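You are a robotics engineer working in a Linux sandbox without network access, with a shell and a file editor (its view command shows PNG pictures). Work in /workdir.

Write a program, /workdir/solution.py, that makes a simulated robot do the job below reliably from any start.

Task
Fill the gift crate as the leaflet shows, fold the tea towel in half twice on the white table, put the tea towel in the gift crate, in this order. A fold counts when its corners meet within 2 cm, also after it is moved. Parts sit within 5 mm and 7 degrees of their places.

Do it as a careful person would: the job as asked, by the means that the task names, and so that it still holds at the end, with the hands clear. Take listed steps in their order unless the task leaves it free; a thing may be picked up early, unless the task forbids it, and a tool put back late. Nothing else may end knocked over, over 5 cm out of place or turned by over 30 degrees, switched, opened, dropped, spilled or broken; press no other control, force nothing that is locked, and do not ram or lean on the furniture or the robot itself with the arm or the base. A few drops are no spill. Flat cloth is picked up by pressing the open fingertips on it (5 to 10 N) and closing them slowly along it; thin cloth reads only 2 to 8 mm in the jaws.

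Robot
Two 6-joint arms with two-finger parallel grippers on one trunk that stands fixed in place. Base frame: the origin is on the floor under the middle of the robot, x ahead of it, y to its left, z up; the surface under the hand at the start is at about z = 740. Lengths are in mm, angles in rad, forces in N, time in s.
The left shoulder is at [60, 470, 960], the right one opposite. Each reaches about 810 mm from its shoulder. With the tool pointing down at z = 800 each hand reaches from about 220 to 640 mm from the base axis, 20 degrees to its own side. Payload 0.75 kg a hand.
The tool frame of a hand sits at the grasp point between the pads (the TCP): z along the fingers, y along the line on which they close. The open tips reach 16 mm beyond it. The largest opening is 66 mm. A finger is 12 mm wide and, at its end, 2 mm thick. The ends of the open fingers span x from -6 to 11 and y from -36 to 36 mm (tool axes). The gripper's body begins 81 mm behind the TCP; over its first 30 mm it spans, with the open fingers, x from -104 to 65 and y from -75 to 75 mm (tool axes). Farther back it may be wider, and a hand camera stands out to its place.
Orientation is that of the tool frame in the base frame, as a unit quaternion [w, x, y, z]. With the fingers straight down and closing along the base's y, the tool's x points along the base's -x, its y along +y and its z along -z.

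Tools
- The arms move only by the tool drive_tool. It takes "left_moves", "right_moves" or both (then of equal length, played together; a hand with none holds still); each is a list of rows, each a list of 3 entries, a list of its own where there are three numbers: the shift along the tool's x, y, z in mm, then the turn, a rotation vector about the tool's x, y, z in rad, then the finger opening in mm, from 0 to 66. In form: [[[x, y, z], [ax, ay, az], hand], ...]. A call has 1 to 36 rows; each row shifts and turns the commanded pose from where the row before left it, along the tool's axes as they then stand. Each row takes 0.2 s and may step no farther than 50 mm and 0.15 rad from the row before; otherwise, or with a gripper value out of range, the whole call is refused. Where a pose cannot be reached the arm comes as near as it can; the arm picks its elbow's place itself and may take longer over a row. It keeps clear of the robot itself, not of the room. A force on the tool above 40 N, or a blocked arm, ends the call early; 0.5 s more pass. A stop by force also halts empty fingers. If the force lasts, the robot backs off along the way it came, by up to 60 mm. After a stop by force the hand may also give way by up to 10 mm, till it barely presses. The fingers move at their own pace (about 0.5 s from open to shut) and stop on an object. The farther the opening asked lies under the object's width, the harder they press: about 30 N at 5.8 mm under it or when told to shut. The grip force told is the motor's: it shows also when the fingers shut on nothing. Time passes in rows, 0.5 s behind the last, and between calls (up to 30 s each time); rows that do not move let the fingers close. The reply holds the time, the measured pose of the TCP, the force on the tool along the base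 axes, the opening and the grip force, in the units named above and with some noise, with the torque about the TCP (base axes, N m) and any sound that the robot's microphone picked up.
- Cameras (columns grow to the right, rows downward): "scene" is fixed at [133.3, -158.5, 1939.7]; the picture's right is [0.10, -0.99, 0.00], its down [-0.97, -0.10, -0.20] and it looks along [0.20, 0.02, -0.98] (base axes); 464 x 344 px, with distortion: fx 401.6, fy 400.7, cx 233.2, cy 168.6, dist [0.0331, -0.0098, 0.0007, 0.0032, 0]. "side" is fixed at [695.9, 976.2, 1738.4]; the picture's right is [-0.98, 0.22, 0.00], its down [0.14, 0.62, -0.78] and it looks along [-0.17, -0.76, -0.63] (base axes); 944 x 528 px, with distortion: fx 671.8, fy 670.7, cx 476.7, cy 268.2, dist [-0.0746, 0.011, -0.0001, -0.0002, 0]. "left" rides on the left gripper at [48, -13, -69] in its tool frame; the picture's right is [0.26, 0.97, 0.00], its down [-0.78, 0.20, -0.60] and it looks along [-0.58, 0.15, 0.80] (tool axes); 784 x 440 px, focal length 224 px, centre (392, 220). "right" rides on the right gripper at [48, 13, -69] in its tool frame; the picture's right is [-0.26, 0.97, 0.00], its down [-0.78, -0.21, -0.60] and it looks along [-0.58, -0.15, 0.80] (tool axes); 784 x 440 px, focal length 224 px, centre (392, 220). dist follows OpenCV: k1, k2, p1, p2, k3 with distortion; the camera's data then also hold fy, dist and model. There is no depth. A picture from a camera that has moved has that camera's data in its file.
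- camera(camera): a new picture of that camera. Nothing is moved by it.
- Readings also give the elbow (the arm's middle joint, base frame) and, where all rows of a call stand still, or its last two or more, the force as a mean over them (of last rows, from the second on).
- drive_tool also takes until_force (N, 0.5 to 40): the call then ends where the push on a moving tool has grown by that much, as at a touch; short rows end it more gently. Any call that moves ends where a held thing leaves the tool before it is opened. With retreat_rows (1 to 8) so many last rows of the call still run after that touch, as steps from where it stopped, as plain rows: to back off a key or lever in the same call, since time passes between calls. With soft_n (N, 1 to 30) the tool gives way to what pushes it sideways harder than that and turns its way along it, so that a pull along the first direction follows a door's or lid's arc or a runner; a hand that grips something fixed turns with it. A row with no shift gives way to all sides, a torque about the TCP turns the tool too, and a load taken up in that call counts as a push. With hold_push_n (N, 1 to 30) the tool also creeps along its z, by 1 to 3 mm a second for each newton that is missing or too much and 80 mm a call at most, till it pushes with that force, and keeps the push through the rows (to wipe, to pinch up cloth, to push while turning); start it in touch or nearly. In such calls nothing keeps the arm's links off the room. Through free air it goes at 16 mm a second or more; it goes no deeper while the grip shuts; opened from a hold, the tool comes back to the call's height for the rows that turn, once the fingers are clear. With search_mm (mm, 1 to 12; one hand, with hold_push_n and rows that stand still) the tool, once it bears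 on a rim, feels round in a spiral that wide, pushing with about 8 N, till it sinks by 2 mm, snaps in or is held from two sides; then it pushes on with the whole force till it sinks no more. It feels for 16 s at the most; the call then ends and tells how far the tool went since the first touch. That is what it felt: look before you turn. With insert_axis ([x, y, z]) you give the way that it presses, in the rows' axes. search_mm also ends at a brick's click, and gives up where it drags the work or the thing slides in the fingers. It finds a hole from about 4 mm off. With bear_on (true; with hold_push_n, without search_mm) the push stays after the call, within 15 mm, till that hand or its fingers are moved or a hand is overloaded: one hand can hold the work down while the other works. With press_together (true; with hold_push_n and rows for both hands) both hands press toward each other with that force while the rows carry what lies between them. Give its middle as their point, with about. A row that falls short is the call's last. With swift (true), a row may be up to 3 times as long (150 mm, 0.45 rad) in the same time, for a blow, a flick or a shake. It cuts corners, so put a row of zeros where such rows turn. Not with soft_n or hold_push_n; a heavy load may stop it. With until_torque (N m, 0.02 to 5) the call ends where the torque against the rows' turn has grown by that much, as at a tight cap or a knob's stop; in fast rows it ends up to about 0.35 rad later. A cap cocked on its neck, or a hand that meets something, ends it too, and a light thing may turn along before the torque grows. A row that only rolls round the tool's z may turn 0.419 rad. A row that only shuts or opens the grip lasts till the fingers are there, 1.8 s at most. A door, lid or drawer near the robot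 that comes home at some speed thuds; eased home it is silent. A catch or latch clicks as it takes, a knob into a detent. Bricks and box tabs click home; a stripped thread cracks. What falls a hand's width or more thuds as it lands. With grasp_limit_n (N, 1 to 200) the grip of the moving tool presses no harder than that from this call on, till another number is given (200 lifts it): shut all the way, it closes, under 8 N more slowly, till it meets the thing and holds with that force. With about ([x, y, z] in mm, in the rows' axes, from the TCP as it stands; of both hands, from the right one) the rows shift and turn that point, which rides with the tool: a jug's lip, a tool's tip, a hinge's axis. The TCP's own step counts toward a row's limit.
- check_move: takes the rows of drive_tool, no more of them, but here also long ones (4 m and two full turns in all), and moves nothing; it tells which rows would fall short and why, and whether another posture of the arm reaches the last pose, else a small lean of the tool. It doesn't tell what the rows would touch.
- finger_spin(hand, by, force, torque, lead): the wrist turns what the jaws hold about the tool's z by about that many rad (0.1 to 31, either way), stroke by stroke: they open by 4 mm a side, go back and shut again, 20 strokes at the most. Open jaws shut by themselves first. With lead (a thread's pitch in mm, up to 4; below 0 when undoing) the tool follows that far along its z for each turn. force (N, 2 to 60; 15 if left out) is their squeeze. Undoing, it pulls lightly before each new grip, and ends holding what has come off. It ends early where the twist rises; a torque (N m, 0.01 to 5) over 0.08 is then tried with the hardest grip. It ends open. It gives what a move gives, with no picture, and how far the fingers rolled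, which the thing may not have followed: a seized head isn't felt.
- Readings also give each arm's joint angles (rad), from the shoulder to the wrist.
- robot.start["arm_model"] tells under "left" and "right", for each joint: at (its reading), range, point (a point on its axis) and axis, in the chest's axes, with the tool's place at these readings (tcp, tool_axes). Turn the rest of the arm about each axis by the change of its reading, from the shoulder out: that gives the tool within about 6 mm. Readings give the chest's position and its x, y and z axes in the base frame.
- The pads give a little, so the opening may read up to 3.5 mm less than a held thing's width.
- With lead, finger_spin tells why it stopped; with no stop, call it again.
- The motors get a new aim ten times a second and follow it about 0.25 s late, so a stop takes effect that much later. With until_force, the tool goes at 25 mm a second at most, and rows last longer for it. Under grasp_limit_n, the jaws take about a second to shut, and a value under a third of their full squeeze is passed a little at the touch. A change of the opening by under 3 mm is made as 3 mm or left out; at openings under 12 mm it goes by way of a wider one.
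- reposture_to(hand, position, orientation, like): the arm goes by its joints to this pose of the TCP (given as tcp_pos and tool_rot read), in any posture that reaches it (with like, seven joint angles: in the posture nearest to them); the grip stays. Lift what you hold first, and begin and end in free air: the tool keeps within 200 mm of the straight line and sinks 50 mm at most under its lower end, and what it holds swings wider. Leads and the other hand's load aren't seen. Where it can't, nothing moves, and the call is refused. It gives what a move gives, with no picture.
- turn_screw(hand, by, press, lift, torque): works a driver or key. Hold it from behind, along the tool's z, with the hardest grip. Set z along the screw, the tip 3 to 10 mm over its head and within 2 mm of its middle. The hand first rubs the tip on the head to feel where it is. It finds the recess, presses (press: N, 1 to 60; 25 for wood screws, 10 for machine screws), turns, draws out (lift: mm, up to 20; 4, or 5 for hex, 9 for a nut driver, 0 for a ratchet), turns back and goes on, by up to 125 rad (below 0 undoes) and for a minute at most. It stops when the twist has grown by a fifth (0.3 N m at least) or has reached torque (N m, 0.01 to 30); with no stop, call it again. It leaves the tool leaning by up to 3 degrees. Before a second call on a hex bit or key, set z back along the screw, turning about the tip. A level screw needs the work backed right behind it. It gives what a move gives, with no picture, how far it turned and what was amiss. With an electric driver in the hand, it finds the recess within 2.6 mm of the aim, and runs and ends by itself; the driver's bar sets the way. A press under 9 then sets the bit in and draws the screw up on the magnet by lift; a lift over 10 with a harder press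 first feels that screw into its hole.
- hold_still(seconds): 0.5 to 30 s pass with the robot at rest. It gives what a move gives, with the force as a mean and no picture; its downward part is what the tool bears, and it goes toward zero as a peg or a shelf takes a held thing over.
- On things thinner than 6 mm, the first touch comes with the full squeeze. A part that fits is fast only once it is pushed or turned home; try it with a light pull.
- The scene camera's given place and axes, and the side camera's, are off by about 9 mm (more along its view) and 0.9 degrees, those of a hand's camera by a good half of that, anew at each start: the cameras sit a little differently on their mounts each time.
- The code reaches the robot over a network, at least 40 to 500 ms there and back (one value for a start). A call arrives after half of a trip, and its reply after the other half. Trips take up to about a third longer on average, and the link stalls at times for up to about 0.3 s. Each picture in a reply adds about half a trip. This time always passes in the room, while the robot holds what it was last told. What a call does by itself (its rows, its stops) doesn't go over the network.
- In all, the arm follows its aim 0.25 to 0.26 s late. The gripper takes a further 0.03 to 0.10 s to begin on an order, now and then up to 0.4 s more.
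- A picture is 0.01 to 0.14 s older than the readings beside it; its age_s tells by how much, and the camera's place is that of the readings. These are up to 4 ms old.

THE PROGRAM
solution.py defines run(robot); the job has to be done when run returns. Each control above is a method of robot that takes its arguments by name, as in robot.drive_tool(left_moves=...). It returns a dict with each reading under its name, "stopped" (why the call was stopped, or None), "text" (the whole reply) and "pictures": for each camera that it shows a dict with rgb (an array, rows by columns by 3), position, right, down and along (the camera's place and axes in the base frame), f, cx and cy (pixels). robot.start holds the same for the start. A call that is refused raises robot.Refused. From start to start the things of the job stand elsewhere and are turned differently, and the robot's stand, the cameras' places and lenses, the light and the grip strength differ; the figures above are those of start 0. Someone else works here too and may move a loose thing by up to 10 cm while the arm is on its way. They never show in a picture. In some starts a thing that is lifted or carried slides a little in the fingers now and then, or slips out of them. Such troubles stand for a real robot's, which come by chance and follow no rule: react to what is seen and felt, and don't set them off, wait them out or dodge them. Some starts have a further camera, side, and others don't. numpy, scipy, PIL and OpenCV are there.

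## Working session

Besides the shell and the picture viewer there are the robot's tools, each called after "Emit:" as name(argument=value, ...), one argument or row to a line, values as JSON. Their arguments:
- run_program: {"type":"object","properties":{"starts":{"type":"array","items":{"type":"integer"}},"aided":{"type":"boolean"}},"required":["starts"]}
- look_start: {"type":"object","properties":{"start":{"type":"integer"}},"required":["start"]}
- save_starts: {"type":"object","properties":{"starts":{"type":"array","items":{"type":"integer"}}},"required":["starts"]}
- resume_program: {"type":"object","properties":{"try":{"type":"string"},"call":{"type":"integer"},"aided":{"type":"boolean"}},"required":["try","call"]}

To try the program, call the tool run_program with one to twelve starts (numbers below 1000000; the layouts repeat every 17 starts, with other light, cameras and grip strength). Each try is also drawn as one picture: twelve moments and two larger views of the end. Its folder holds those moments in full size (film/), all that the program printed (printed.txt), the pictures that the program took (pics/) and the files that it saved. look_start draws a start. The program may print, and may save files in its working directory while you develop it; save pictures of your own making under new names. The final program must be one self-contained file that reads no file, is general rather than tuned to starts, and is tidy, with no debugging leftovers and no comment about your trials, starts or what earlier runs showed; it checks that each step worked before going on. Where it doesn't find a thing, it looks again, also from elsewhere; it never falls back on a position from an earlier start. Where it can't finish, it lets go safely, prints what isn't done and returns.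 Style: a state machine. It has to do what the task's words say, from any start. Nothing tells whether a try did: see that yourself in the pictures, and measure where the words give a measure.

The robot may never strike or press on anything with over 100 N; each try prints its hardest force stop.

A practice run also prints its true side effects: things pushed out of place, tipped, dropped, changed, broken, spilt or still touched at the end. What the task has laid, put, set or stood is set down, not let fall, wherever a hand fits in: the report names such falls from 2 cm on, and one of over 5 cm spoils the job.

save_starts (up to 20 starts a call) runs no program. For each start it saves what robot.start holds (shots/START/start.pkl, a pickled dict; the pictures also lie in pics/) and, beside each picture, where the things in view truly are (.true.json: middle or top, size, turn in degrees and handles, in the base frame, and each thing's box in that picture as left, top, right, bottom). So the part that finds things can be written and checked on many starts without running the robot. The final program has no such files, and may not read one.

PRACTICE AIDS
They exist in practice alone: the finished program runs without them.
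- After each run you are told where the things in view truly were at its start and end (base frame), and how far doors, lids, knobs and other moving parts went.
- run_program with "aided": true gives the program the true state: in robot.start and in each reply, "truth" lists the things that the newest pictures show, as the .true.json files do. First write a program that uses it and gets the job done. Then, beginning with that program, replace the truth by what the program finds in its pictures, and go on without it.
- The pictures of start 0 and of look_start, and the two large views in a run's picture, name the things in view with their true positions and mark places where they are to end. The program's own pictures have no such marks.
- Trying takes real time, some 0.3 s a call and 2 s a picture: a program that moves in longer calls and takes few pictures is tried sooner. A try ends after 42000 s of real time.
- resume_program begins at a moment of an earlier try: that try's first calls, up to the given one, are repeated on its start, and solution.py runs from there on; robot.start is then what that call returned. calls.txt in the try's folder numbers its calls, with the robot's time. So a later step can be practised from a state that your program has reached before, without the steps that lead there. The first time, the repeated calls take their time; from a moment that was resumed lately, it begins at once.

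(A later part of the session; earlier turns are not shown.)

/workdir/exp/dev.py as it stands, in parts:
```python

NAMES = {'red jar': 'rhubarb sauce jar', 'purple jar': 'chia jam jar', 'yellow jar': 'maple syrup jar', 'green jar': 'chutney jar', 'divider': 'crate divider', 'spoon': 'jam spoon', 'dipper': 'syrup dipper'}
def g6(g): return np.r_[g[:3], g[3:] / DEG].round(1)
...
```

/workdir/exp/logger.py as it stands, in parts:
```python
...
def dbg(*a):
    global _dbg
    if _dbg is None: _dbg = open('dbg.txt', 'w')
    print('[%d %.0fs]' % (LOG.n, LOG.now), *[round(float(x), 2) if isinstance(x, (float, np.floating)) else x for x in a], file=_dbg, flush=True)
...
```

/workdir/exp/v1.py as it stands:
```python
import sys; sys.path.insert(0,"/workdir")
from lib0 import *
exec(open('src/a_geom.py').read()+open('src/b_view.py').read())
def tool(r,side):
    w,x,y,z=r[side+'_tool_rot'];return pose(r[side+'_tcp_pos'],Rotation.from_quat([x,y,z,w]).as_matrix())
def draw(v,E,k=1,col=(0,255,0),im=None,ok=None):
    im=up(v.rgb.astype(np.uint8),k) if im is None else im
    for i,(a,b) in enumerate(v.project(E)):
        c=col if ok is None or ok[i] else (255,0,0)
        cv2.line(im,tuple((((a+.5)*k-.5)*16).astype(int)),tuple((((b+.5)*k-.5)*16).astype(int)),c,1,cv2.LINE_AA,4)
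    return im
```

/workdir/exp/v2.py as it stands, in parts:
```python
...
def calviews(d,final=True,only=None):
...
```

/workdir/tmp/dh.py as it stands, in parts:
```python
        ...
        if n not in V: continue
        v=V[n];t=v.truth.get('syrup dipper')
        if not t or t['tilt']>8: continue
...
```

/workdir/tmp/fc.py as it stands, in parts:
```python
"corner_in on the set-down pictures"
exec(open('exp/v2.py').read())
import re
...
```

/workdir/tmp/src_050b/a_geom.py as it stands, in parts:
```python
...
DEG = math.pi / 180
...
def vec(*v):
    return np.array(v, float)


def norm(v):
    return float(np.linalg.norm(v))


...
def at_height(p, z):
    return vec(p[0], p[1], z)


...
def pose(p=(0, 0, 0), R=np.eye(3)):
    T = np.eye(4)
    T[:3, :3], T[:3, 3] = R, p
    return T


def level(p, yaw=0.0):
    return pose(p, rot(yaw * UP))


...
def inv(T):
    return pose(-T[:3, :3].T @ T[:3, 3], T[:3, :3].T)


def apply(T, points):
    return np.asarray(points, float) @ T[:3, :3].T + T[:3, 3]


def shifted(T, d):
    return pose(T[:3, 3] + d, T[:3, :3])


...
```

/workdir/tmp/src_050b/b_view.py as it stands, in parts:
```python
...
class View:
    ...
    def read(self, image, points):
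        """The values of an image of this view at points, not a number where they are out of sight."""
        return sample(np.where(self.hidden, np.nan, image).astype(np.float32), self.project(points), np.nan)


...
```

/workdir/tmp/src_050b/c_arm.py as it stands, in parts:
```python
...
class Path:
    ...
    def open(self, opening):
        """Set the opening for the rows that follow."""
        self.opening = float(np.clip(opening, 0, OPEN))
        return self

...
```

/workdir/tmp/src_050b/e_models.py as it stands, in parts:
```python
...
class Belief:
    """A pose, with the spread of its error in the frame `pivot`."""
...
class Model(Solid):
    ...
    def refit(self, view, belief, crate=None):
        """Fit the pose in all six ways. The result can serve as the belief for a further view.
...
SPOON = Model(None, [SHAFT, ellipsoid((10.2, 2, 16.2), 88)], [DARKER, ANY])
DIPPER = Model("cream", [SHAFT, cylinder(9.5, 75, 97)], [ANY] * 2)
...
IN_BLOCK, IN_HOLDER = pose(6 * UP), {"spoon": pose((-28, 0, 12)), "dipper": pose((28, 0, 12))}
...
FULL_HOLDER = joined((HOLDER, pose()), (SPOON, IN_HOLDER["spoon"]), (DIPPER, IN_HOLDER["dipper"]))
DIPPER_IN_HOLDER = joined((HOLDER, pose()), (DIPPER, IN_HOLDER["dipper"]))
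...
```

View /workdir/tmp/a.png

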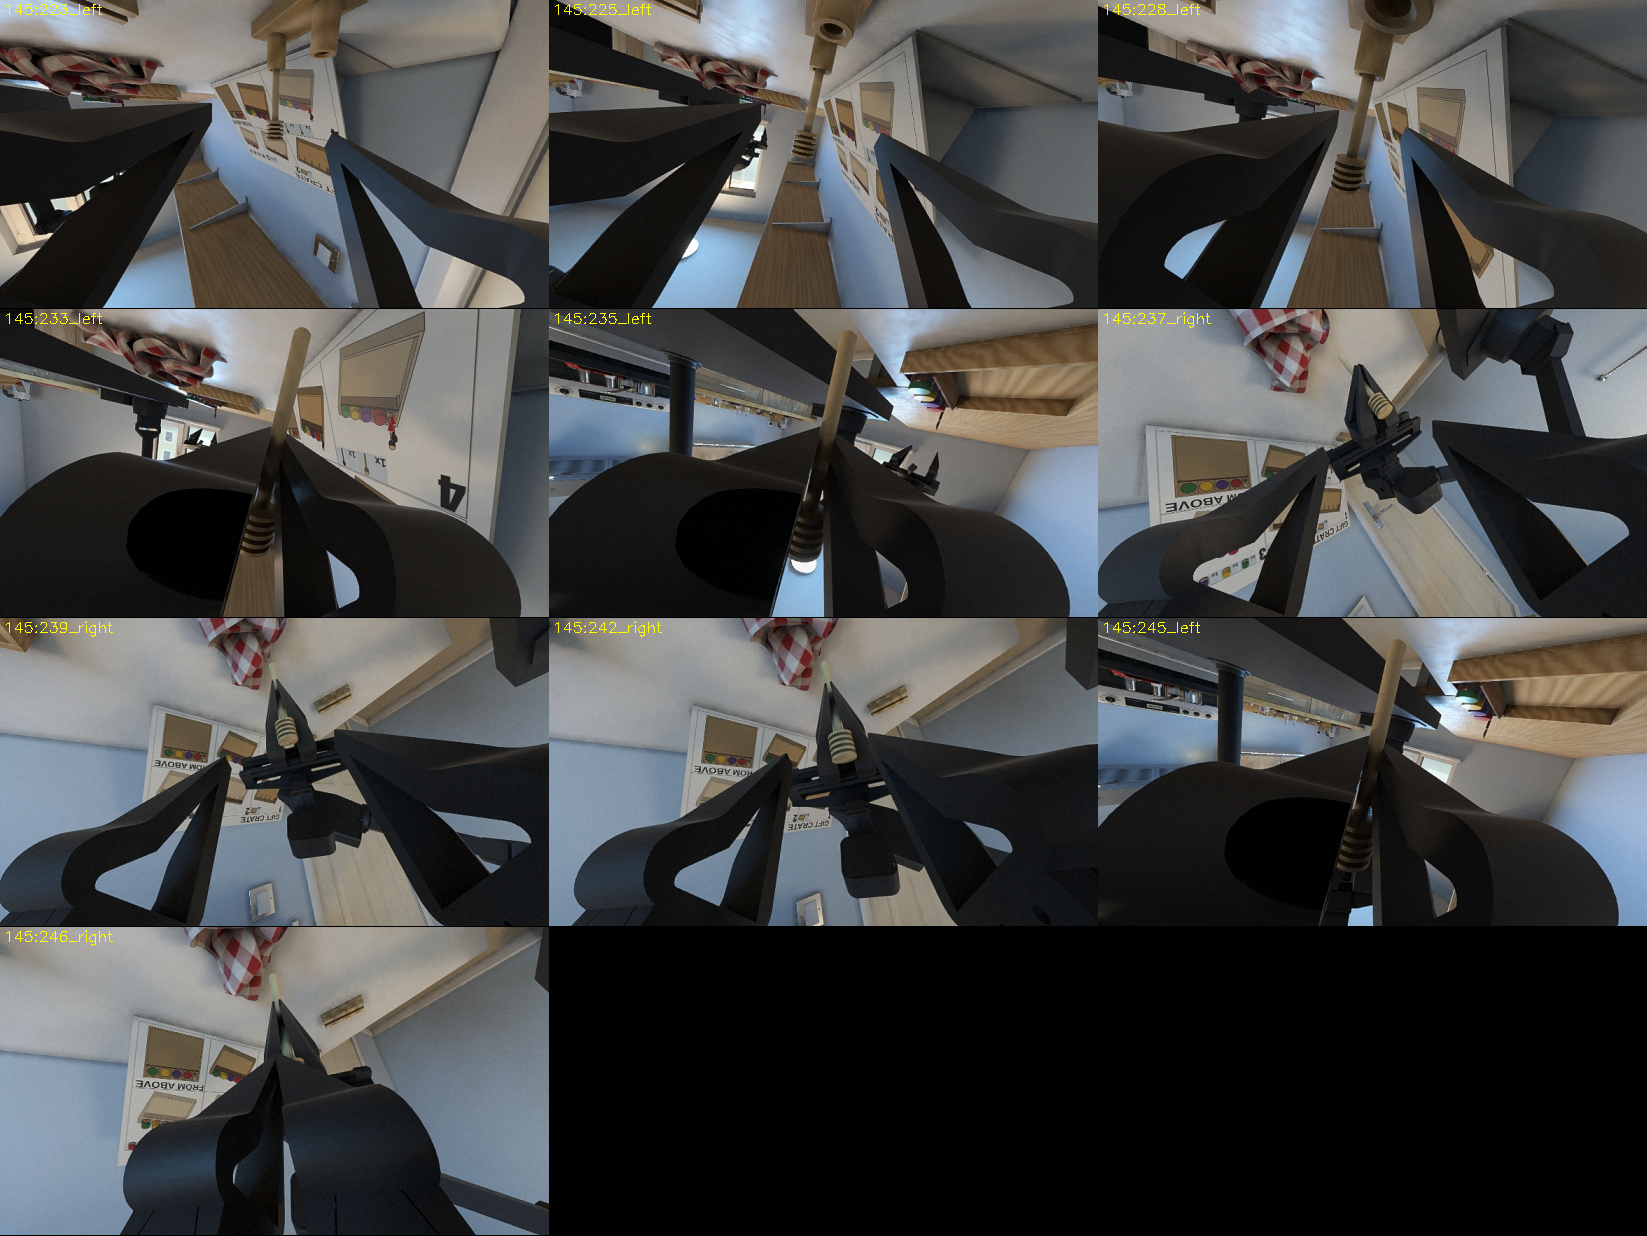

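```bash
cd /workdir; cat src/e_models.py
```

```text
# --------------------------------------------------------------------------
# The rigid things of the job: their shapes, and finding them in a picture
# --------------------------------------------------------------------------

DRIFT = np.r_[0.7, 0.7, 0.7, vec(0.2, 0.2, 0.2) * DEG]  # how far two views of a still thing may disagree


class Belief:
    """A pose, with the spread of its error in the frame `pivot`."""

    def __init__(self, T, shift, turn, pivot=None):
        self.pose, self.pivot = T, pose(T[:3, 3]) if pivot is None else pivot
        self.root = np.diag(np.r_[np.ones(3) * shift, np.ones(3) * turn])


class Model(Solid):
    """A thing that is known by its outline. Its frame lies in the middle of its foot.

    `tones` tells for each part how it stands out from what is behind it (None: only when it lies).
    """

    def __init__(self, colour, parts, tones, members=None):
        super().__init__(*parts)
        self.colour, self.tones, self.members = colour, tones, members or [self]
        self.shown = [i for i, tone in enumerate(tones) if tone is not None]
        self.middle = self.high * UP / 2
        # On its side, with its top to the right, in a level frame under its middle.
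        self.lying = pose(self.high[1] * UP, rot(math.pi / 2 * EX)) @ pose(-self.high[2] / 2 * UP)

    def alike(self, A, B):
        """Whether two poses put the thing in about the same place, with its top the same way."""
        return norm(apply(A, self.middle) - apply(B, self.middle)) < 20 and A[:3, 2] @ B[:3, 2] > 0.9

    def outline(self, view, T):
        """Edges that should show with the thing at T, and their tones."""
        edges, tones, shown = [], [], self.shown if T[2, 2] > 0.7 else range(len(self.parts))
        length = max(3.5, 7 * norm(T[:3, 3] - view.eye) / view.focal[0])
        for i in shown:
            rim = np.concatenate([pieces(a, b, length) for a, b in self.silhouette(i, apply(inv(T), view.eye))])
            rest = view.cover([apply(T, self.parts[j]) for j in shown if j != i])
            edges.append(rim[sample(rest, view.project(apply(T, rim.mean(1)))) == 0])
            tones += [self.tones[i] if i in self.shown else ANY] * len(edges[-1])
        return np.concatenate(edges), np.reshape(tones, (-1, 3))

    def fit(self, view, guess, shift, turn, pivot=None):
        return self.refit(view, Belief(guess, shift, turn, pivot))

    def refit(self, view, belief, crate=None):
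        """Fit the pose in all six ways. The result can serve as the belief for a further view.

        At the `crate`, its walls hide some edges, and what lies behind the others may be light or dark.
        """
        edges, tones = self.outline(view, belief.pose)
        if crate is not None:
            seen = ~behind_boxes(apply(inv(crate), view.eye), apply(inv(crate) @ belief.pose, edges.mean(1)), CRATE.boxes)
            edges, tones = edges[seen], tones[seen] if self.colour in LID_TONES else ANY
        pivot, root = belief.pivot, belief.root
        inside = inv(pivot) @ belief.pose
        fit = EdgeFit(view, lambda u: apply(pivot @ twist(root @ u) @ inside, edges), tones, np.ones(6))
        fit.root = np.linalg.cholesky(root @ np.linalg.inv(np.eye(6) + fit.info / 6) @ root.T + np.diag(DRIFT ** 2))
        fit.x, fit.info = root @ fit.x, np.linalg.inv(root).T @ fit.info @ np.linalg.inv(root)
        fit.pose, fit.pivot, fit.size = pivot @ twist(fit.x) @ inside, pivot, (self.high - self.low).max()
        fit.model = self
        fit.merit = fit.score * min(1, 0.3 + self.filled(view, fit.pose)) if fit.share else 0.0
        return fit

    def filled(self, view, T):
        """How much of the thing's place in the picture has its colour."""
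        if self.colour is None:
            return 1.0
        plain = [apply(T, part) for part, tone in zip(self.parts, self.tones) if tone is None and T[2, 2] < 0.7]
        inside = view.cover([apply(T, self.parts[i]) for i in self.shown]) > view.hidden | view.cover(plain)
        return float(view.likeness(self.colour, inside).sum() / (inside.sum() + 3))


def sweep(view, image, probes, low, high, yaws, count, cell=4.0):
    """Level poses in an area at which the image is higher at each probe's first point than at its second."""
    border = math.ceil(np.hypot(probes[..., 0], probes[..., 1]).max() / cell) + 1
    layers = {z: view.read(image, floor_plan(vec(*low) - border * cell, vec(*high) + border * cell, cell, TABLE + z))
              for z in np.unique(probes[..., 2])}

    def around(point):
        i, j = np.round(point[:2] / cell).astype(int)
        return layers[point[2]][border + i:i - border, border + j:j - border]
    scores = np.array([sum(np.fmax(np.minimum(around(a) - around(b), 1), 0)
                           for a, b in np.dstack([apply(level((0, 0, 0), yaw), probes)[..., :2], probes[..., 2]]))
                       for yaw in yaws])
    peaks = np.argwhere((scores == ndimage.maximum_filter(scores, 9)) & (scores > 0.2 * len(probes)))
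    found = []
    for k, i, j in peaks[np.argsort(-scores[tuple(peaks.T)])][:300]:
        T = level((low[0] + i * cell, low[1] + j * cell, TABLE), yaws[k])
        if len(found) < count and all(norm(gap(T, other) * (1, 1, 1, 60, 60, 60)) > 20 for other in found):
            found.append(T)
    return found


def rectangle(lo, hi, z):
    """The four sides of a level rectangle, anticlockwise."""
    c = [(lo[0], lo[1], z), (hi[0], lo[1], z), (hi[0], hi[1], z), (lo[0], hi[1], z)]
    return list(zip(c, c[1:] + c[:1]))


class Crate(Model):
    """The crate's y axis points toward the bays of the jars."""

    OUTER, INNER, RIM, FLOOR, SLOT, SOCKET_TOP = 133.0, 125.0, 40.0, 6.0, 68.0, 34.0
    SOCKETS = {"spoon": (-108, 86.5), "dipper": (-108, 115.5)}
    BAYS = {"red": (-67.75, 98.6), "purple": (-13.25, 98.6), "yellow": (41.25, 98.6), "green": (96.2, 98.6)}

    def __init__(self):
        o, i = self.OUTER, self.INNER
        self.edges, self.edge_tones = np.zeros((0, 2, 3)), np.zeros((0, 3))
        self.lines(rectangle((-o, -o), (o, o), self.RIM), 22, ANY)
        self.lines(rectangle((-o, -o), (o, o), 1), 44, ANY)
        self.lines(rectangle((-i, -i), (i, i), self.RIM), 21, DARKER)
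        self.walls = len(self.edges)
        self.boxes = [((-o, -o, 0), (o, -i, self.RIM)), ((-o, i, 0), (o, o, self.RIM)),
                      ((-o, -o, 0), (-i, o, self.RIM)), ((i, -o, 0), (o, o, self.RIM))]
        for x in -95 + 54.5 * np.arange(4):
            self.boxes.append(((x - 1.6, 75, 0), (x + 1.6, i, 28)))
            self.lines(rectangle(*self.boxes[-1], 28)[1::2], 17, LIGHTER)
        for x, y in itertools.product((-i, i - 7), (self.SLOT - 8.5, self.SLOT + 3.5)):
            self.boxes.append(((x, y, 0), (x + 7, y + 5, 38)))
            self.lines(rectangle(*self.boxes[-1], 38), 10, LIGHTER)
        for place in self.SOCKETS.values():
            self.lines(arc(at_height(place, self.SOCKET_TOP), 9, 10), 9, LIGHTER)
            self.lines(arc(at_height(place, self.SOCKET_TOP - 1), 4.1, 6), 9, DARKER)
        super().__init__("wood", [box(*corners) for corners in self.boxes], [ANY] * 4)

    def lines(self, lines, length, tone):
        edges = np.concatenate([pieces(a, b, length) for a, b in lines])
        self.edges = np.concatenate([self.edges, edges])
        self.edge_tones = np.vstack([self.edge_tones, np.tile(tone, (len(edges), 1))])

    def outline(self, view, T):
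        seen = ~behind_boxes(apply(inv(T), view.eye), self.edges.mean(1), self.boxes)
        return self.edges[seen], self.edge_tones[seen]


BROWNER = 0.6 * DARKER + 0.6 * WARMER
LID_TONES = {"red": vec(0.9, -0.9, -0.2), "purple": vec(-0.2, -0.9, 0.9),
             "yellow": vec(0.3, 0.7, -1.0), "green": vec(-1.2, 1.2, -0.2)}
SHAFT = cylinder(3.5, 0, 75, 12)

CRATE = Crate()
JARS = {colour: Model(colour, [cylinder(21.5, 44, 57, 32), cylinder(22.5, 0, 44)], [tone, None])
        for colour, tone in LID_TONES.items()}
DIVIDER = Model("wood", [box((-124, -3, 0), (124, 3, 42))], [BROWNER])
BLOCK = Model("wood", [box((-45, -22, 0), (45, 22, 18))], [BROWNER])
SPOON = Model(None, [SHAFT, ellipsoid((10.2, 2, 16.2), 88)], [DARKER, ANY])
DIPPER = Model("cream", [SHAFT, cylinder(9.5, 75, 97)], [ANY] * 2)
HOLDER = Model("wood", [box((-45, -18, 0), (45, 18, 12))] + [cylinder(9, 12, 40) + x * EX for x in (-28, 28)],
               [WARMER] * 3)


def printed(*corners):
    """A patch on the leaflet, its corners given to the right of its middle and up from its foot."""
    return [up * unit((0.51, 0, 1)) + vec(depth, -right, 0) for right, up in corners for depth in (0, 0.5)]


# The leaflet with its stand, and the lower row of its pictures, which no shelf hides.
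LEAFLET = Model("wood", [[(x, y, z) for x, z in ((-2, 0), (134, 268), (195, 0)) for y in (-212, 212)],
                         printed((83, 14), (185, 14), (185, 118), (83, 118)),
                         printed((-62, 28), (38, 12), (62, 95), (-38, 108)),
                         printed((-183, 22), (-103, 8), (-88, 70), (-163, 82))], [None] + [BROWNER] * 3)


def joined(*members):
    """One model of several, each given with its pose."""
    return Model("wood", [apply(T, part) for model, T in members for part in model.parts],
                 [tone for model, _ in members for tone in model.tones], [model for model, _ in members])


IN_BLOCK, IN_HOLDER = pose(6 * UP), {"spoon": pose((-28, 0, 12)), "dipper": pose((28, 0, 12))}
DIVIDER_IN_BLOCK = joined((BLOCK, pose()), (DIVIDER, IN_BLOCK))
FULL_HOLDER = joined((HOLDER, pose()), (SPOON, IN_HOLDER["spoon"]), (DIPPER, IN_HOLDER["dipper"]))
DIPPER_IN_HOLDER = joined((HOLDER, pose()), (DIPPER, IN_HOLDER["dipper"]))


def best_fit(view, model, guesses, shift, turn, least=0.5):
    """The best of the fits from some guesses, or None if none shows enough of the thing."""
    best = None
    for guess in guesses:
        fit = model.fit(view, guess, shift, turn)
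        worth = fit.merit * min(1, 2 * fit.used.mean())
        if worth > least:
            best, least = fit, worth
    return best


def brownness(view):
    return (view.shades @ vec(2.2, -0.5, -3.2)) * (1 - view.likeness("red"))


def find_crate(view, low, high):
    side = [[(t, 129, Crate.RIM), (t, 119, Crate.RIM)] for t in np.linspace(-110, 110, 9)]
    probes = np.concatenate([apply(level((0, 0, 0), k * math.pi / 2), side) for k in range(4)]).round()
    guesses = sweep(view, 7 * view.shades.mean(-1), probes, low, high, np.arange(0, 90, 2) * DEG, 6, 3.0)
    return best_fit(view, CRATE, guesses, 6, 0.03, 0.36)


def find_jar(jar, view, low, high):
    probes = np.array([[r * toward(a) + 54 * UP for r in (inner, 33)]
                       for a in np.arange(12) * math.pi / 6 for inner in (7, 16)])
    guesses = sweep(view, view.likeness(jar.colour), probes, low, high, [0], 6)
    return best_fit(view, jar, guesses, (5, 5, 3), 0.02)


def find_divider(view, low, high, model=DIVIDER_IN_BLOCK):
    probes = np.array([[(x, 0, 32), (x, y, 32)] for x in (-115, -95, -75, -55, 55, 75, 95, 115) for y in (-26, 26)]
                      + [[(x, y, 18), (x, 3 * y, 18)] for x in (-30, 0, 30) for y in (-14, 14)], float)
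    guesses = sweep(view, brownness(view), probes, low, high, np.arange(-90, 90, 3) * DEG, 8)
    return best_fit(view, model, guesses, (8, 8, 5), (0.03, 0.03, 0.05))


def find_lying(model, view, low, high):
    across, along = model.high[0], model.high[2] / 2
    probes = [[(side * max(across - 8, 0), share * along), (side * (across + 11), share * along)]
              for side in (-1, 1) for share in (-0.8, -0.3, 0.3, 0.8)]
    probes += [[(share * across, side * (along - 6)), (share * across, side * (along + 11))]
               for side in (-1, 1) for share in np.linspace(-0.7, 0.7, 1 + 2 * round(across / 30)) * (across > 15)]
    probes = np.dstack([probes, np.full((len(probes), 2), round(model.high[1]))])
    image = -1.5 * view.shades.min(-1)
    if model.colour in LID_TONES:
        image = 0.3 * np.minimum(image, 2) + 3 * view.likeness(model.colour)
    guesses = sweep(view, image, probes, low, high, np.arange(-90, 90, 3 if across > 100 else 10) * DEG, 8)
    guesses = [T @ level((0, 0, 0), yaw) @ model.lying for T in guesses for yaw in (0, math.pi)]
    return best_fit(view, model, guesses, (7, 7, 3), (0.05, 0.05, 0.12), 0.4)


def find_leaflet(view, low, high):
    pairs = [((inner, up), (outer, up)) for inner, outer in ((172, 198), (96, 70), (25, 66), (-40, -74), (-160, -196))
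             for up in (35, 55)] + [((right, 32), (right, 2)) for right in (-125, 10, 105, 165)]
    probes = np.array([printed(*pair)[::2] for pair in pairs]).round()
    guesses = sweep(view, brownness(view), probes, (520, low[1]), high, np.arange(-21, 22, 3) * DEG, 5)
    return best_fit(view, LEAFLET, guesses, (6, 6, 3), (0.01, 0.02, 0.03), 0.25)


def find_holder(view, low, high, model=FULL_HOLDER):
    probes = np.array([[(x, y, 10), (x, 4 * y, 10)] for x in (-36, 0, 36) for y in (-8, 8)]
                      + [[(x, 0, 10), (1.6 * x, 0, 10)] for x in (-38, 38)]
                      + [[(x, 0, z), (x + d, 0, z)] for x in (-28, 28) for z in (60, 98) for d in (-20, 20)], float)
    guesses = sweep(view, brownness(view), probes, low, high, np.arange(-90, 90, 12) * DEG, 8)
    guesses = [T @ level((0, 0, 0), yaw) for T in guesses for yaw in (0, math.pi)]
    return best_fit(view, model, guesses, (6, 6, 4), (0.03, 0.03, 0.12))
```

```bash
cd /workdir; grep -h "sight \(dipper\|spoon\|divider\)" runs/04[4-9]*/dbg.txt runs/050*/dbg.txt | awk '{print $4, $6}' | sort | awk '{b=int($2*10); h[$1" "b]++} END{for(k in h) print k, h[k]}' | sort | tr '\n' ';'; echo; for r in runs/04[4-9]*/ runs/050*/; do grep -H "sight \(dipper\|spoon\|divider\)" $r/dbg.txt 2>/dev/null| awk '$6<0.6' | cut -c6-150; done | head -60
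```

```text
dipper 0 5;dipper 1 16;dipper 2 7;dipper 3 20;dipper 4 14;dipper 5 23;dipper 6 36;dipper 7 20;dipper 8 7;divider 3 1;divider 4 6;divider 5 14;divider 6 25;divider 7 64;divider 8 35;divider 9 5;spoon 1 6;spoon 2 1;spoon 3 11;spoon 4 17;spoon 5 30;spoon 6 58;spoon 7 30;spoon 8 5;spoon 9 4;
049_start103//dbg.txt:[226 269s]   sight dipper 59 0.1 [-5.6  8.7  0.1 -0.3 -0.3 -0. ] err [-10.9  12.3   0.6  -0.    0.4   0. ]
049_start103//dbg.txt:[256 303s]   sight dipper 43 0.31 [-5.4  5.2 -3.1  0.3  0.1 -0.1] err [-2.3  7.5 -3.   0.   3.8  2. ]
049_start103//dbg.txt:[258 305s]   sight dipper 44 0.5 [-6.   2.4 -0.4  0.5 -6.2  0.4] err [-2.9  4.7 -1.3  0.   2.5  2. ]
049_start103//dbg.txt:[261 307s]   sight dipper 50 0.4 [ 0.8  0.5  0.8 -0.6 -0.1 -0.5] err [-2.1  5.2 -1.5  0.   2.6  2. ]
049_start109//dbg.txt:[288 340s]   sight spoon 51 0.57 [ 1.2 -0.1 -0.1  0.3  0.4 -0.2] err [-6.1  4.8 -2.   0.9  1.2  0. ]
049_start109//dbg.txt:[291 341s]   sight spoon 66 0.55 [ 0.8 -2.  -0.7  0.2  0.4 -0.7] err [-5.3  2.8 -2.7  0.2  1.4  0. ]
049_start109//dbg.txt:[328 382s]   sight dipper 58 0.45 [-0.8 -1.   1.4 -0.6  1.9 -0. ] err [-5.4 -0.6  1.9  0.   2.   0. ]
049_start109//dbg.txt:[330 383s]   sight dipper 69 0.47 [ 0.5 -0.   0.8  0.7 -0.6  0. ] err [-4.9 -0.7  2.7  0.   1.4  0. ]
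049_start109//dbg.txt:[339 400s]   sight dipper 41 0.44 [-6.3 -0.3  0.4  0.4 -3.2  0.3] err [-5.5  1.  -0.8 -0.   0.4  0. ]
049_start109//dbg.txt:[342 402s]   sight dipper 49 0.35 [ 0.2  0.3 -0.6 -0.5 -0.1  0. ] err [-5.3  1.3 -1.4 -0.   0.5  0. ]
049_start119//dbg.txt:[29 36s]   sight divider 47 0.57 [-0.9 -0.9 -1.   0.3  0.1  0.3] err [ 2.4  3.  -3.   0.8  1.1  0. ]
049_start119//dbg.txt:[369 502s]   sight dipper 59 0.24 [1.3 5.  2.4 0.3 0.  0.2] err [4.2 4.5 2.9 0.  0.3 0. ]
049_start119//dbg.txt:[387 524s]   sight dipper 60 0.32 [5.5 2.2 4.1 0.2 0.2 0.2] err [6.9 4.8 4.6 0.  0.2 0. ]
049_start119//dbg.txt:[405 544s]   sight dipper 58 0.2 [1.2 2.1 1.4 1.1 0.3 0. ] err [2.8 4.3 1.9 0.  1.1 0. ]
049_start119//dbg.txt:[423 565s]   sight dipper 60 0.16 [ 1.3  0.5  1.1 -1.  -0.3  0.1] err [2.7 2.9 1.6 0.  1.1 0. ]
049_start119//dbg.txt:[441 586s]   sight dipper 60 0.17 [ 0.7  0.3  0.4 -0.4 -0.   0.1] err [2.1 2.8 0.9 0.  0.4 0. ]
049_start119//dbg.txt:[459 607s]   sight dipper 58 0.2 [ 1.8  1.   1.2 -0.3 -0.   0. ] err [3.4 3.6 1.7 0.  0.3 0. ]
049_start121//dbg.txt:[60 92s]   sight divider 86 0.36 [-9.4  1.5 -1.8 -0.   0.8 -0.4] err [ 367.9 -753.9  -19.8   14.7   90.     0. ]
049_start121//dbg.txt:[85 126s]   sight divider 86 0.42 [-7.4  1.8 -2.2 -0.   0.9 -0.2] err [ 370.2 -753.6  -20.2   14.9   90.     0. ]
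049_start121//dbg.txt:[88 129s]   sight divider 98 0.4 [-0.4  0.1 -0.4 -0.2  0.2 -0.1] err [ 369.8 -753.5  -20.6   14.8   90.3    0. ]
049_start121//dbg.txt:[301 429s]   sight dipper 62 0.55 [-0.3 -1.9 -0.6  0.2  0.1 -0. ] err [-5.3 -3.6 -0.1 -0.   0.2  0. ]
049_start121//dbg.txt:[304 432s]   sight dipper 69 0.48 [ 3.1  0.4 -0.2 -0.5  0.2  0.1] err [-2.2 -3.3 -0.4 -0.   0.5  0. ]
049_start121//dbg.txt:[313 445s]   sight dipper 44 0.54 [-2.5  0.8 -2.8  0.3 -3.2  0.2] err [-3.  -0.5 -2.2  0.   0.   0. ]
049_start121//dbg.txt:[315 447s]   sight dipper 50 0.38 [-0.  -0.5  2.3 -0.3 -0.1 -0.3] err [-3.1 -1.   0.1  0.   0.3  0. ]
049_start122//dbg.txt:[29 38s]   sight divider 54 0.54 [-1.9  1.1  2.2 -0.8 -0.2 -0. ] err [ 0.2 -2.1  0.9 -0.   2.1  0. ]
049_start122//dbg.txt:[32 40s]   sight divider 63 0.55 [-0.1  0.1 -0.  -0.2  0.2  0.1] err [ 0.1 -2.   0.9  0.1  2.2  0. ]
049_start122//dbg.txt:[442 539s]   sight spoon 43 0.43 [-2.3  3.2 -4.3 -0.4 -1.5 -0.8] err [ 0.6  1.5 -6.  17.6 46.6 48. ]
049_start122//dbg.txt:[488 595s]   sight dipper 44 0.36 [ 5.1  3.8 -0.5 -0.2  0.7 -0. ] err [ 5.2  1.1 -0.1  0.   0.4  1. ]
049_start122//dbg.txt:[490 597s]   sight dipper 46 0.36 [ 2.4  3.5 -0.5  0.   0.1 -0.2] err [ 2.6  0.9 -1.2  0.   0.3  1. ]
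049_start122//dbg.txt:[503 614s]   sight dipper 43 0.37 [ 1.7  3.8 -2.2  0.  -0.4  0.2] err [ 1.3  1.2 -0.9  0.   3.8  5. ]
049_start122//dbg.txt:[505 616s]   sight dipper 46 0.33 [ 3.7  3.4 -1.8  0.3 -0.3 -0.2] err [ 2.4  0.8 -1.4  0.   4.   5. ]
049_start122//dbg.txt:[518 634s]   sight dipper 44 0.38 [ 7.2  5.3 -0.7  0.7  0.1 -0. ] err [ 5.5  2.  -0.2  0.   1.7  3. ]
049_start122//dbg.txt:[520 636s]   sight dipper 46 0.37 [ 4.1  4.3 -1.3  1.  -0.6 -0.3] err [ 2.4  1.1 -0.8  0.   2.1  3. ]
049_start122//dbg.txt:[533 653s]   sight dipper 44 0.39 [ 6.4  4.7 -0.9  0.8 -0.1 -0. ] err [ 5.1  1.1 -0.5  0.   1.5  3. ]
049_start122//dbg.txt:[535 655s]   sight dipper 46 0.35 [ 3.8  4.4 -1.3  1.  -0.5 -0.2] err [ 2.4  0.8 -0.9  0.   1.8  3. ]
049_start122//dbg.txt:[548 672s]   sight dipper 44 0.37 [ 1.8  5.8 -2.4 -0.1 -0.6  0. ] err [ 1.3  2.4 -1.8  0.   3.6  5. ]
049_start122//dbg.txt:[550 674s]   sight dipper 45 0.29 [ 1.1 -1.4  0.2 -2.3  0.9 -0.2] err [-0.3 -4.8  0.7  0.   1.2  5. ]
049_start122//dbg.txt:[563 692s]   sight dipper 44 0.35 [ 4.8  3.7 -0.1 -1.1  0.8 -0. ] err [4.4 1.  0.2 0.  0.4 1. ]
049_start122//dbg.txt:[565 694s]   sight dipper 46 0.35 [ 2.3  1.3  0.4  0.4  0.3 -0.1] err [ 1.8 -1.4  0.7  0.   1.5  1. ]
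049_start124//dbg.txt:[277 352s]   sight dipper 58 0.25 [-0.1  9.5 -5.7  0.4  0.5 -0.1] err [ 2.1  7.9 -5.2 -0.   0.7  0. ]
049_start124//dbg.txt:[295 372s]   sight dipper 59 0.08 [ 2.9  2.2  1.   0.4  0.4 -0. ] err [ 6.6  1.4  1.5 -0.   0.5  0. ]
049_start124//dbg.txt:[313 392s]   sight dipper 58 0.05 [-18.2  -1.4  -0.1   0.3  -0.   -0. ] err [-14.6  -2.4   0.4  -0.    0.3   0. ]
049_start124//dbg.txt:[331 412s]   sight dipper 58 0.05 [-18.2  -4.    1.6   0.6   0.3  -0. ] err [-14.5  -4.9   2.1  -0.    0.6   0. ]
049_start124//dbg.txt:[349 432s]   sight dipper 59 0.06 [-21.5  -0.3  -0.6  -0.2  -0.4   0. ] err [-17.9  -1.2  -0.1  -0.    0.5   0. ]
049_start124//dbg.txt:[367 451s]   sight dipper 58 0.08 [-7.5 -0.4  1.  -0.1 -0.2 -0. ] err [-4.  -1.3  1.5 -0.   0.2  0. ]
049_start125//dbg.txt:[96 118s]   sight divider 57 0.52 [ 2.3 -6.7 -0.7  0.7  0.3  0.3] err [-0.7 -2.8 -0.7  0.7 89.9 90. ]
049_start125//dbg.txt:[99 120s]   sight divider 75 0.48 [ 0.1 -1.2 -0.4  0.6  0.6 -0.2] err [-0.6 -4.  -1.2  0.5 90.  90. ]
049_start125//dbg.txt:[120 139s]   sight divider 58 0.52 [-3.7 -0.5 -0.8  0.8  0.6  0.3] err [-1.3 -2.9 -0.8  0.3 90.  90. ]
049_start125//dbg.txt:[123 141s]   sight divider 75 0.46 [ 0.8 -1.5 -0.2  0.1  0.2 -0.1] err [-0.6 -4.4 -1.   0.1 90.  90. ]
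049_start125//dbg.txt:[148 161s]   sight divider 55 0.52 [-2.8 -0.8 -0.7  0.7  0.4  0.3] err [-1.5 -2.7 -0.7  0.3 90.  90. ]
049_start125//dbg.txt:[151 163s]   sight divider 75 0.47 [ 0.2 -1.  -0.6  0.4  0.2  0. ] err [-1.3 -3.7 -1.3  0.3 89.9 90. ]
049_start125//dbg.txt:[411 453s]   sight spoon 54 0.18 [  0.  -16.8  -0.5  -0.1   0.2  -0.1] err [ 82.9 -76.4  57.4  33.8   0.2 104. ]
049_start125//dbg.txt:[429 472s]   sight spoon 46 0.43 [ 3.3 -1.5  0.7 -0.7 -1.2  2.7] err [-14.5   7.9  -1.7  23.5  91.3 104. ]
049_start125//dbg.txt:[431 473s]   sight spoon 45 0.37 [-0.1 -1.   0.9  0.  -0.1 -1.4] err [-14.7   6.8  -0.7  22.1  91.5 104. ]
049_start125//dbg.txt:[434 475s]   sight spoon 48 0.39 [ 0.9  0.9  0.6 -0.2 -0.2 -1.3] err [-13.8   7.6  -0.1  20.8  91.7 104. ]
049_start125//dbg.txt:[442 486s]   sight spoon 40 0.46 [-1.1  2.2 -2.4  4.7  1.6  0.4] err [ -4.    1.1  19.5 -53.5   3.7   9. ]
049_start125//dbg.txt:[444 488s]   sight spoon 45 0.33 [ 5.8  1.2 -2.8 -1.6  0.   0.1] err [  1.8   2.3  16.6 -53.4   2.2   9. ]
049_start125//dbg.txt:[447 490s]   sight spoon 49 0.4 [ 1.3 -1.  -3.1  0.5 -0.6 -0.6] err [  3.2   1.3  13.6 -54.    2.6   9. ]
049_start125//dbg.txt:[462 510s]   sight spoon 40 0.26 [ 3.   6.6  5.2  2.5  0.4 -0.2] err [ 1.3  4.  28.  89.8  1.8 13. ]
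049_start125//dbg.txt:[464 512s]   sight spoon 44 0.41 [ 3.   6.   0.3  1.8  0.2 -0.2] err [ 0.3  3.4 24.1 89.7  1.2 13. ]
```

```bash
cd /workdir; cat > tmp/cs.py <<'E'
"close_in sequences: merits and errors"
import sys,glob,re
for run in sorted(sum((glob.glob('runs/%s*'%p) for p in sys.argv[1:]),[])):
    try: L=open(run+'/dbg.txt').read().split('\n')
    except: continue
    cur=None
    for l in L:
        m=re.match(r'\[(\d+) \d+s\] (pick (dipper|spoon) (\w+)|hand over)',l)
        if m: cur=[m[2]]
        elif re.match(r'\[(\d+) \d+s\] (pick|== )',l): cur=None
        elif cur is not None and ' sight ' in l:
            m=re.match(r'\[(\d+) \d+s\] +sight (\w+) \d+ ([\d.]+) \[.*\] err \[(.*)\]',l)
            if m: cur.append((m[1],m[2],m[3],[round(float(x)) for x in m[4].split()[:3]]))
        elif cur is not None and ('closed' in l or 'TROUBLE' in l):
            s=[c for c in cur[1:]]
            if s and s[0][1]!='divider': print(run[5:].replace('_start','_'),cur[0][:4],s[0][1],s[0][0],*[c[2] for c in s],*[str(c[3]).replace(' ','') for c in s],l.split('] ')[1].strip()[:11])
            cur=None
E
python tmp/cs.py 050 | cut -c1-130
```

```text
050_136 pick spoon 192 0.6 0.57 [2,4,-1] [2,3,-1] closed 5.8 
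050_136 hand spoon 202 0.72 0.52 0.49 [4,1,-3] [3,2,-2] [2,2,-3] closed 3.2 
050_136 pick dipper 230 0.74 0.6 [6,-11,3] [6,-10,3] closed 3.2 
050_136 hand dipper 241 0.64 0.54 0.5 [1,0,1] [2,0,-1] [3,0,0] closed 17.7
050_137 pick spoon 293 0.68 0.56 0.54 [-4,2,-2] [-2,0,-3] [-2,0,-2] closed 5.5 
050_137 hand spoon 306 0.63 0.43 0.53 [-1,1,0] [-1,-2,6] [-2,-2,6] closed 3.0 
050_137 pick dipper 365 0.58 0.63 0.58 [-1,-2,-2] [-2,-2,-2] [-1,-2,-2] closed 5.5 
050_137 hand dipper 379 0.68 0.7 0.69 [3,2,1] [0,1,1] [0,1,0] closed 17.4
050_138 pick spoon 181 0.6 0.59 [-1,-4,-1] [-1,-4,-2] closed 5.6 
050_138 hand spoon 192 0.71 0.65 0.72 [-3,1,-1] [-2,-1,0] [-2,0,-1] closed 3.1 
050_138 pick dipper 223 0.58 0.57 0.61 [0,0,-1] [-2,1,-2] [-2,1,-2] closed 5.6 
050_138 hand dipper 236 0.77 0.8 0.76 [2,-1,0] [-1,-2,1] [-1,-1,1] closed 17.3
050_139 pick spoon 245 0.49 0.52 [2,0,0] [2,0,-1] closed 5.6 
050_139 hand spoon 257 0.69 0.58 0.64 [-3,-2,1] [-2,-3,1] [-2,-3,-2] closed 3.2 
050_139 pick dipper 291 0.72 0.69 [5,-2,1] [6,-4,2] closed 5.4 
050_139 hand dipper 302 0.72 0.67 0.72 [-2,-4,2] [-1,-3,0] [-1,-2,0] closed 17.6
050_140 pick spoon 211 0.62 0.58 0.56 [-4,7,-3] [-2,6,-4] [-1,5,-5] closed 5.6 
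050_140 pick spoon 255 0.79 0.89 0.83 [0,3,-3] [-1,2,-3] [-1,3,-4] closed 5.6 
050_140 hand spoon 269 0.4 0.58 0.54 [1,0,0] [1,3,-1] [0,3,-1] closed 3.0 
050_140 pick dipper 302 0.58 0.67 0.67 [-2,1,-3] [0,4,-5] [0,4,-4] closed 5.6 
050_140 hand dipper 315 0.76 0.72 0.75 [2,4,0] [2,2,2] [3,2,1] closed 17.5
050_141 pick spoon 268 0.72 0.69 0.65 [-1,4,-1] [0,4,-1] [0,3,0] closed 5.7 
050_141 hand spoon 281 0.82 0.62 0.6 [-1,2,2] [-2,0,4] [-3,-1,7] closed 3.0 
050_141 pick dipper 312 0.62 0.64 0.64 [2,1,-2] [0,2,-2] [0,2,-1] closed 5.7 
050_141 hand dipper 325 0.85 0.71 0.62 [4,2,-3] [-2,1,0] [-1,1,0] closed 17.9
050_142 pick spoon 231 0.77 0.68 0.64 [-4,0,0] [-3,0,0] [-3,0,0] closed 5.5 
050_142 hand spoon 244 0.66 0.69 0.66 [-3,0,3] [-3,0,2] [-2,0,2] closed 3.0 
050_142 pick dipper 279 0.5 0.49 0.48 [-1,0,-1] [-2,0,-2] [-3,1,-1] closed 5.5 
050_142 hand dipper 292 0.82 0.68 0.7 [2,1,2] [-2,1,3] [-2,1,2] closed 17.7
050_143 pick spoon 184 0.6 0.54 0.54 [-6,5,-2] [-4,5,-2] [-4,3,-2] closed 5.8 
050_143 hand spoon 198 0.73 0.69 0.74 [-6,3,-1] [-6,-1,2] [-6,0,0] closed 2.9 
050_143 pick dipper 229 0.61 0.57 [0,-6,4] [-2,-4,4] closed 3.5 
050_143 pick dipper 514 0.87 0.87 [-13,0,7] [-8,1,4] closed 5.8 
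050_143 hand dipper 526 0.88 0.67 0.67 [-4,9,1] [-3,1,3] [-3,2,2] closed 17.6
050_144 pick spoon 186 0.6 0.59 [0,4,-4] [1,3,-4] closed 5.6 
050_144 hand spoon 198 0.71 0.68 0.68 [2,2,-2] [2,-1,-1] [2,-1,-2] closed 3.1 
050_144 pick dipper 228 0.61 0.63 0.64 [6,0,-1] [1,-1,-1] [2,0,-2] closed 5.6 
050_144 hand dipper 241 0.66 0.7 0.7 [4,-1,-2] [1,-2,0] [1,-1,-1] closed 17.6
050_145 pick spoon 180 0.7 0.55 0.62 [0,1,-3] [2,0,-2] [2,-2,-3] closed 5.5 
050_145 hand spoon 193 0.68 0.6 0.64 [0,-3,2] [0,-5,4] [0,-4,4] closed 3.0 
050_145 pick dipper 223 0.65 0.47 0.38 [8,-11,1] [8,-13,2] [9,-14,0] closed 3.0 
050_145 hand dipper 237 0.4 0.25 0.23 [-2,-14,-4] [-2,-16,-3] [-3,-16,-2] closed 0.0 
050_145 pick dipper 331 0.56 0.3 0.34 [447,-1101,752] [449,-1105,748] [450,-1105,748] closed 0.0 
050_145 pick dipper 548 0.4 0.47 0.5 [273,-331,767] [272,-332,767] [272,-333,768] closed 0.0 
050_146 pick spoon 193 0.63 0.69 0.63 [-6,-2,-1] [-3,-2,-1] [-4,-2,-1] closed 5.5 
050_146 hand spoon 207 0.77 0.61 0.63 [-4,-1,-2] [-4,-4,2] [-4,-4,1] closed 3.1 
050_146 pick dipper 246 0.66 0.57 0.63 [-1,-4,-2] [-3,-2,-1] [-4,-2,-2] closed 5.5 
050_146 hand dipper 258 0.79 0.71 0.72 [-3,2,-2] [-2,-3,2] [-2,-3,1] closed 17.6
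050_147 pick spoon 208 0.58 0.57 [-2,4,-3] [-2,3,-3] closed 5.4 
050_147 hand spoon 221 0.66 0.52 0.42 [-2,3,0] [-2,-2,5] [-3,-3,7] closed 2.9 
050_147 pick dipper 254 0.66 0.69 [5,-9,1] [2,-7,2] closed 3.5 
050_147 hand dipper 265 0.67 0.66 0.62 [-2,2,0] [0,1,1] [0,2,1] closed 17.3
```

```bash
cd /workdir; cat > tmp/hs.py <<'E'
"sights of utensils with their holder"
exec(open('exp/v2.py').read())
import re
dbg=lambda *a:None
for run in sorted(glob.glob('runs/%s*'%sys.argv[1])):
    d=run.split('/')[-1];L=open(run+'/dbg.txt').read().split('\n');jobs=[];cur=None
    for l in L:
        m=re.match(r'\[(\d+) \d+s\] pick (dipper|spoon) left',l)
        if m: cur=[m[2]];jobs.append(cur)
        elif re.match(r'\[(\d+) \d+s\] (pick|== |  closed)',l): cur=None
        elif cur is not None and ' sight ' in l: cur.append(int(re.match(r'\[(\d+)',l)[1]))
    V=calviews(d,final=False,only=[n for j in jobs for n in j[1:]])
    for name,*ns in jobs:
        if not ns: continue
        t=V[ns[0]].truth;H=[v for k,v in t.items() if 'holder' in k][0];P=t[{'spoon':'jam spoon','dipper':'syrup dipper'}[name]]
        if abs(P['centre'][2]-800)>8 or P['tilt']>5: continue
        model,whole=(SPOON,FULL_HOLDER) if name=='spoon' else (DIPPER,DIPPER_IN_HOLDER)
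        Hs=[shifted(level(at_height(H['centre'],740),H['yaw']*DEG+k*math.pi),vec(2,-2,0)) for k in (0,1)]
        T=min(Hs,key=lambda T:norm(apply(T@IN_HOLDER[name],model.middle)-P['centre']))
        pivot=pose(apply(T@IN_HOLDER[name],model.middle));out=[]
        for mode in (0,1,2):
            b=Belief(T@IN_HOLDER[name],vec(7,7,2),vec(.015,.015,.02),pivot);ms=[]
            for i,n in enumerate(ns):
                if mode==1 and i==0 or mode==2:
                    b.pose=b.pose@inv(IN_HOLDER[name]);b=whole.refit(V[n],b);b.pose=b.pose@IN_HOLDER[name]
                else: b=model.refit(V[n],b)
                ms.append(round(b.merit,2))
            out+=[ms,(apply(b.pose,model.middle)-P['centre']).round().astype(int).tolist()]
        print(d[-3:],name,*[str(o).replace(' ','') for o in out],flush=True)
E
timeout 550 python tmp/hs.py 050
```

```text
136 spoon [0.6,0.56] [1,3,-1] [0.68,0.53] [2,0,-2] [0.68,0.64] [2,-1,-1]
136 dipper [0.76,0.7] [5,-7,4] [0.74,0.59] [3,1,0] [0.74,0.72] [3,2,0]
137 spoon [0.69,0.56,0.51] [-2,0,-3] [0.44,0.54,0.52] [-1,-1,-3] [0.44,0.72,0.36] [-1,-4,-2]
137 dipper [0.57,0.65,0.58] [-1,-2,-2] [0.46,0.64,0.58] [-1,-2,-2] [0.46,0.38,0.37] [-1,-3,-1]
138 spoon [0.6,0.6] [-1,-4,-2] [0.79,0.54] [0,-7,0] [0.79,0.74] [0,-6,0]
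138 dipper [0.56,0.55,0.6] [-2,1,-2] [0.67,0.55,0.6] [-2,1,-1] [0.67,0.62,0.61] [0,2,0]
139 spoon [0.49,0.52] [2,0,-1] [0.65,0.45] [7,-4,0] [0.65,0.66] [4,-3,0]
139 dipper [0.72,0.7] [6,-4,2] [0.79,0.67] [4,-2,1] [0.79,0.75] [3,-1,0]
140 spoon [0.63,0.59,0.56] [-1,4,-5] [0.67,0.63,0.61] [-1,1,-6] [0.67,0.7,0.73] [0,-2,-5]
140 dipper [0.53,0.67,0.66] [0,4,-4] [0.75,0.59,0.61] [0,4,-2] [0.75,0.63,0.64] [0,3,-2]
141 spoon [0.76,0.7,0.65] [0,3,-1] [0.68,0.65,0.64] [0,2,-1] [0.68,0.65,0.65] [0,0,1]
141 dipper [0.58,0.64,0.61] [0,1,-1] [0.62,0.61,0.6] [0,1,1] [0.62,0.76,0.67] [1,1,1]
142 spoon [0.76,0.68,0.64] [-3,0,0] [0.7,0.66,0.62] [-3,0,0] [0.7,0.69,0.69] [-2,-2,2]
142 dipper [0.55,0.32,0.34] [8,-7,-4] [0.55,0.48,0.41] [-3,1,-1] [0.55,0.6,0.56] [-2,1,1]
143 spoon [0.62,0.58,0.54] [-4,3,-2] [0.68,0.54,0.57] [-4,4,-3] [0.68,0.73,0.71] [-3,1,-2]
143 dipper [0.62,0.58] [-2,-3,4] [0.66,0.53] [-3,0,0] [0.66,0.59] [-3,1,-1]
144 spoon [0.63,0.56] [6,-6,2] [0.68,0.54] [1,2,-4] [0.68,0.67] [3,0,-3]
144 dipper [0.62,0.67,0.69] [2,0,-4] [0.73,0.65,0.64] [2,0,-1] [0.73,0.57,0.65] [3,1,-3]
145 spoon [0.69,0.54,0.62] [2,-2,-3] [0.65,0.56,0.62] [2,-2,-3] [0.65,0.75,0.78] [2,-5,-2]
145 dipper [0.62,0.55,0.56] [1,-2,-2] [0.73,0.64,0.58] [2,-5,2] [0.73,0.7,0.7] [1,-4,-1]
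146 spoon [0.63,0.69,0.63] [-3,-2,-1] [0.75,0.64,0.62] [-3,-2,-2] [0.75,0.74,0.71] [-3,-4,0]
146 dipper [0.67,0.46,0.62] [-3,-2,-1] [0.74,0.57,0.65] [-2,-6,1] [0.74,0.72,0.71] [-3,-5,0]
147 spoon [0.6,0.58] [-2,3,-3] [0.7,0.56] [-1,1,-3] [0.7,0.74] [0,-1,-2]
147 dipper [0.65,0.71] [2,-7,2] [0.69,0.57] [0,0,-1] [0.69,0.74] [-1,1,-2]
```

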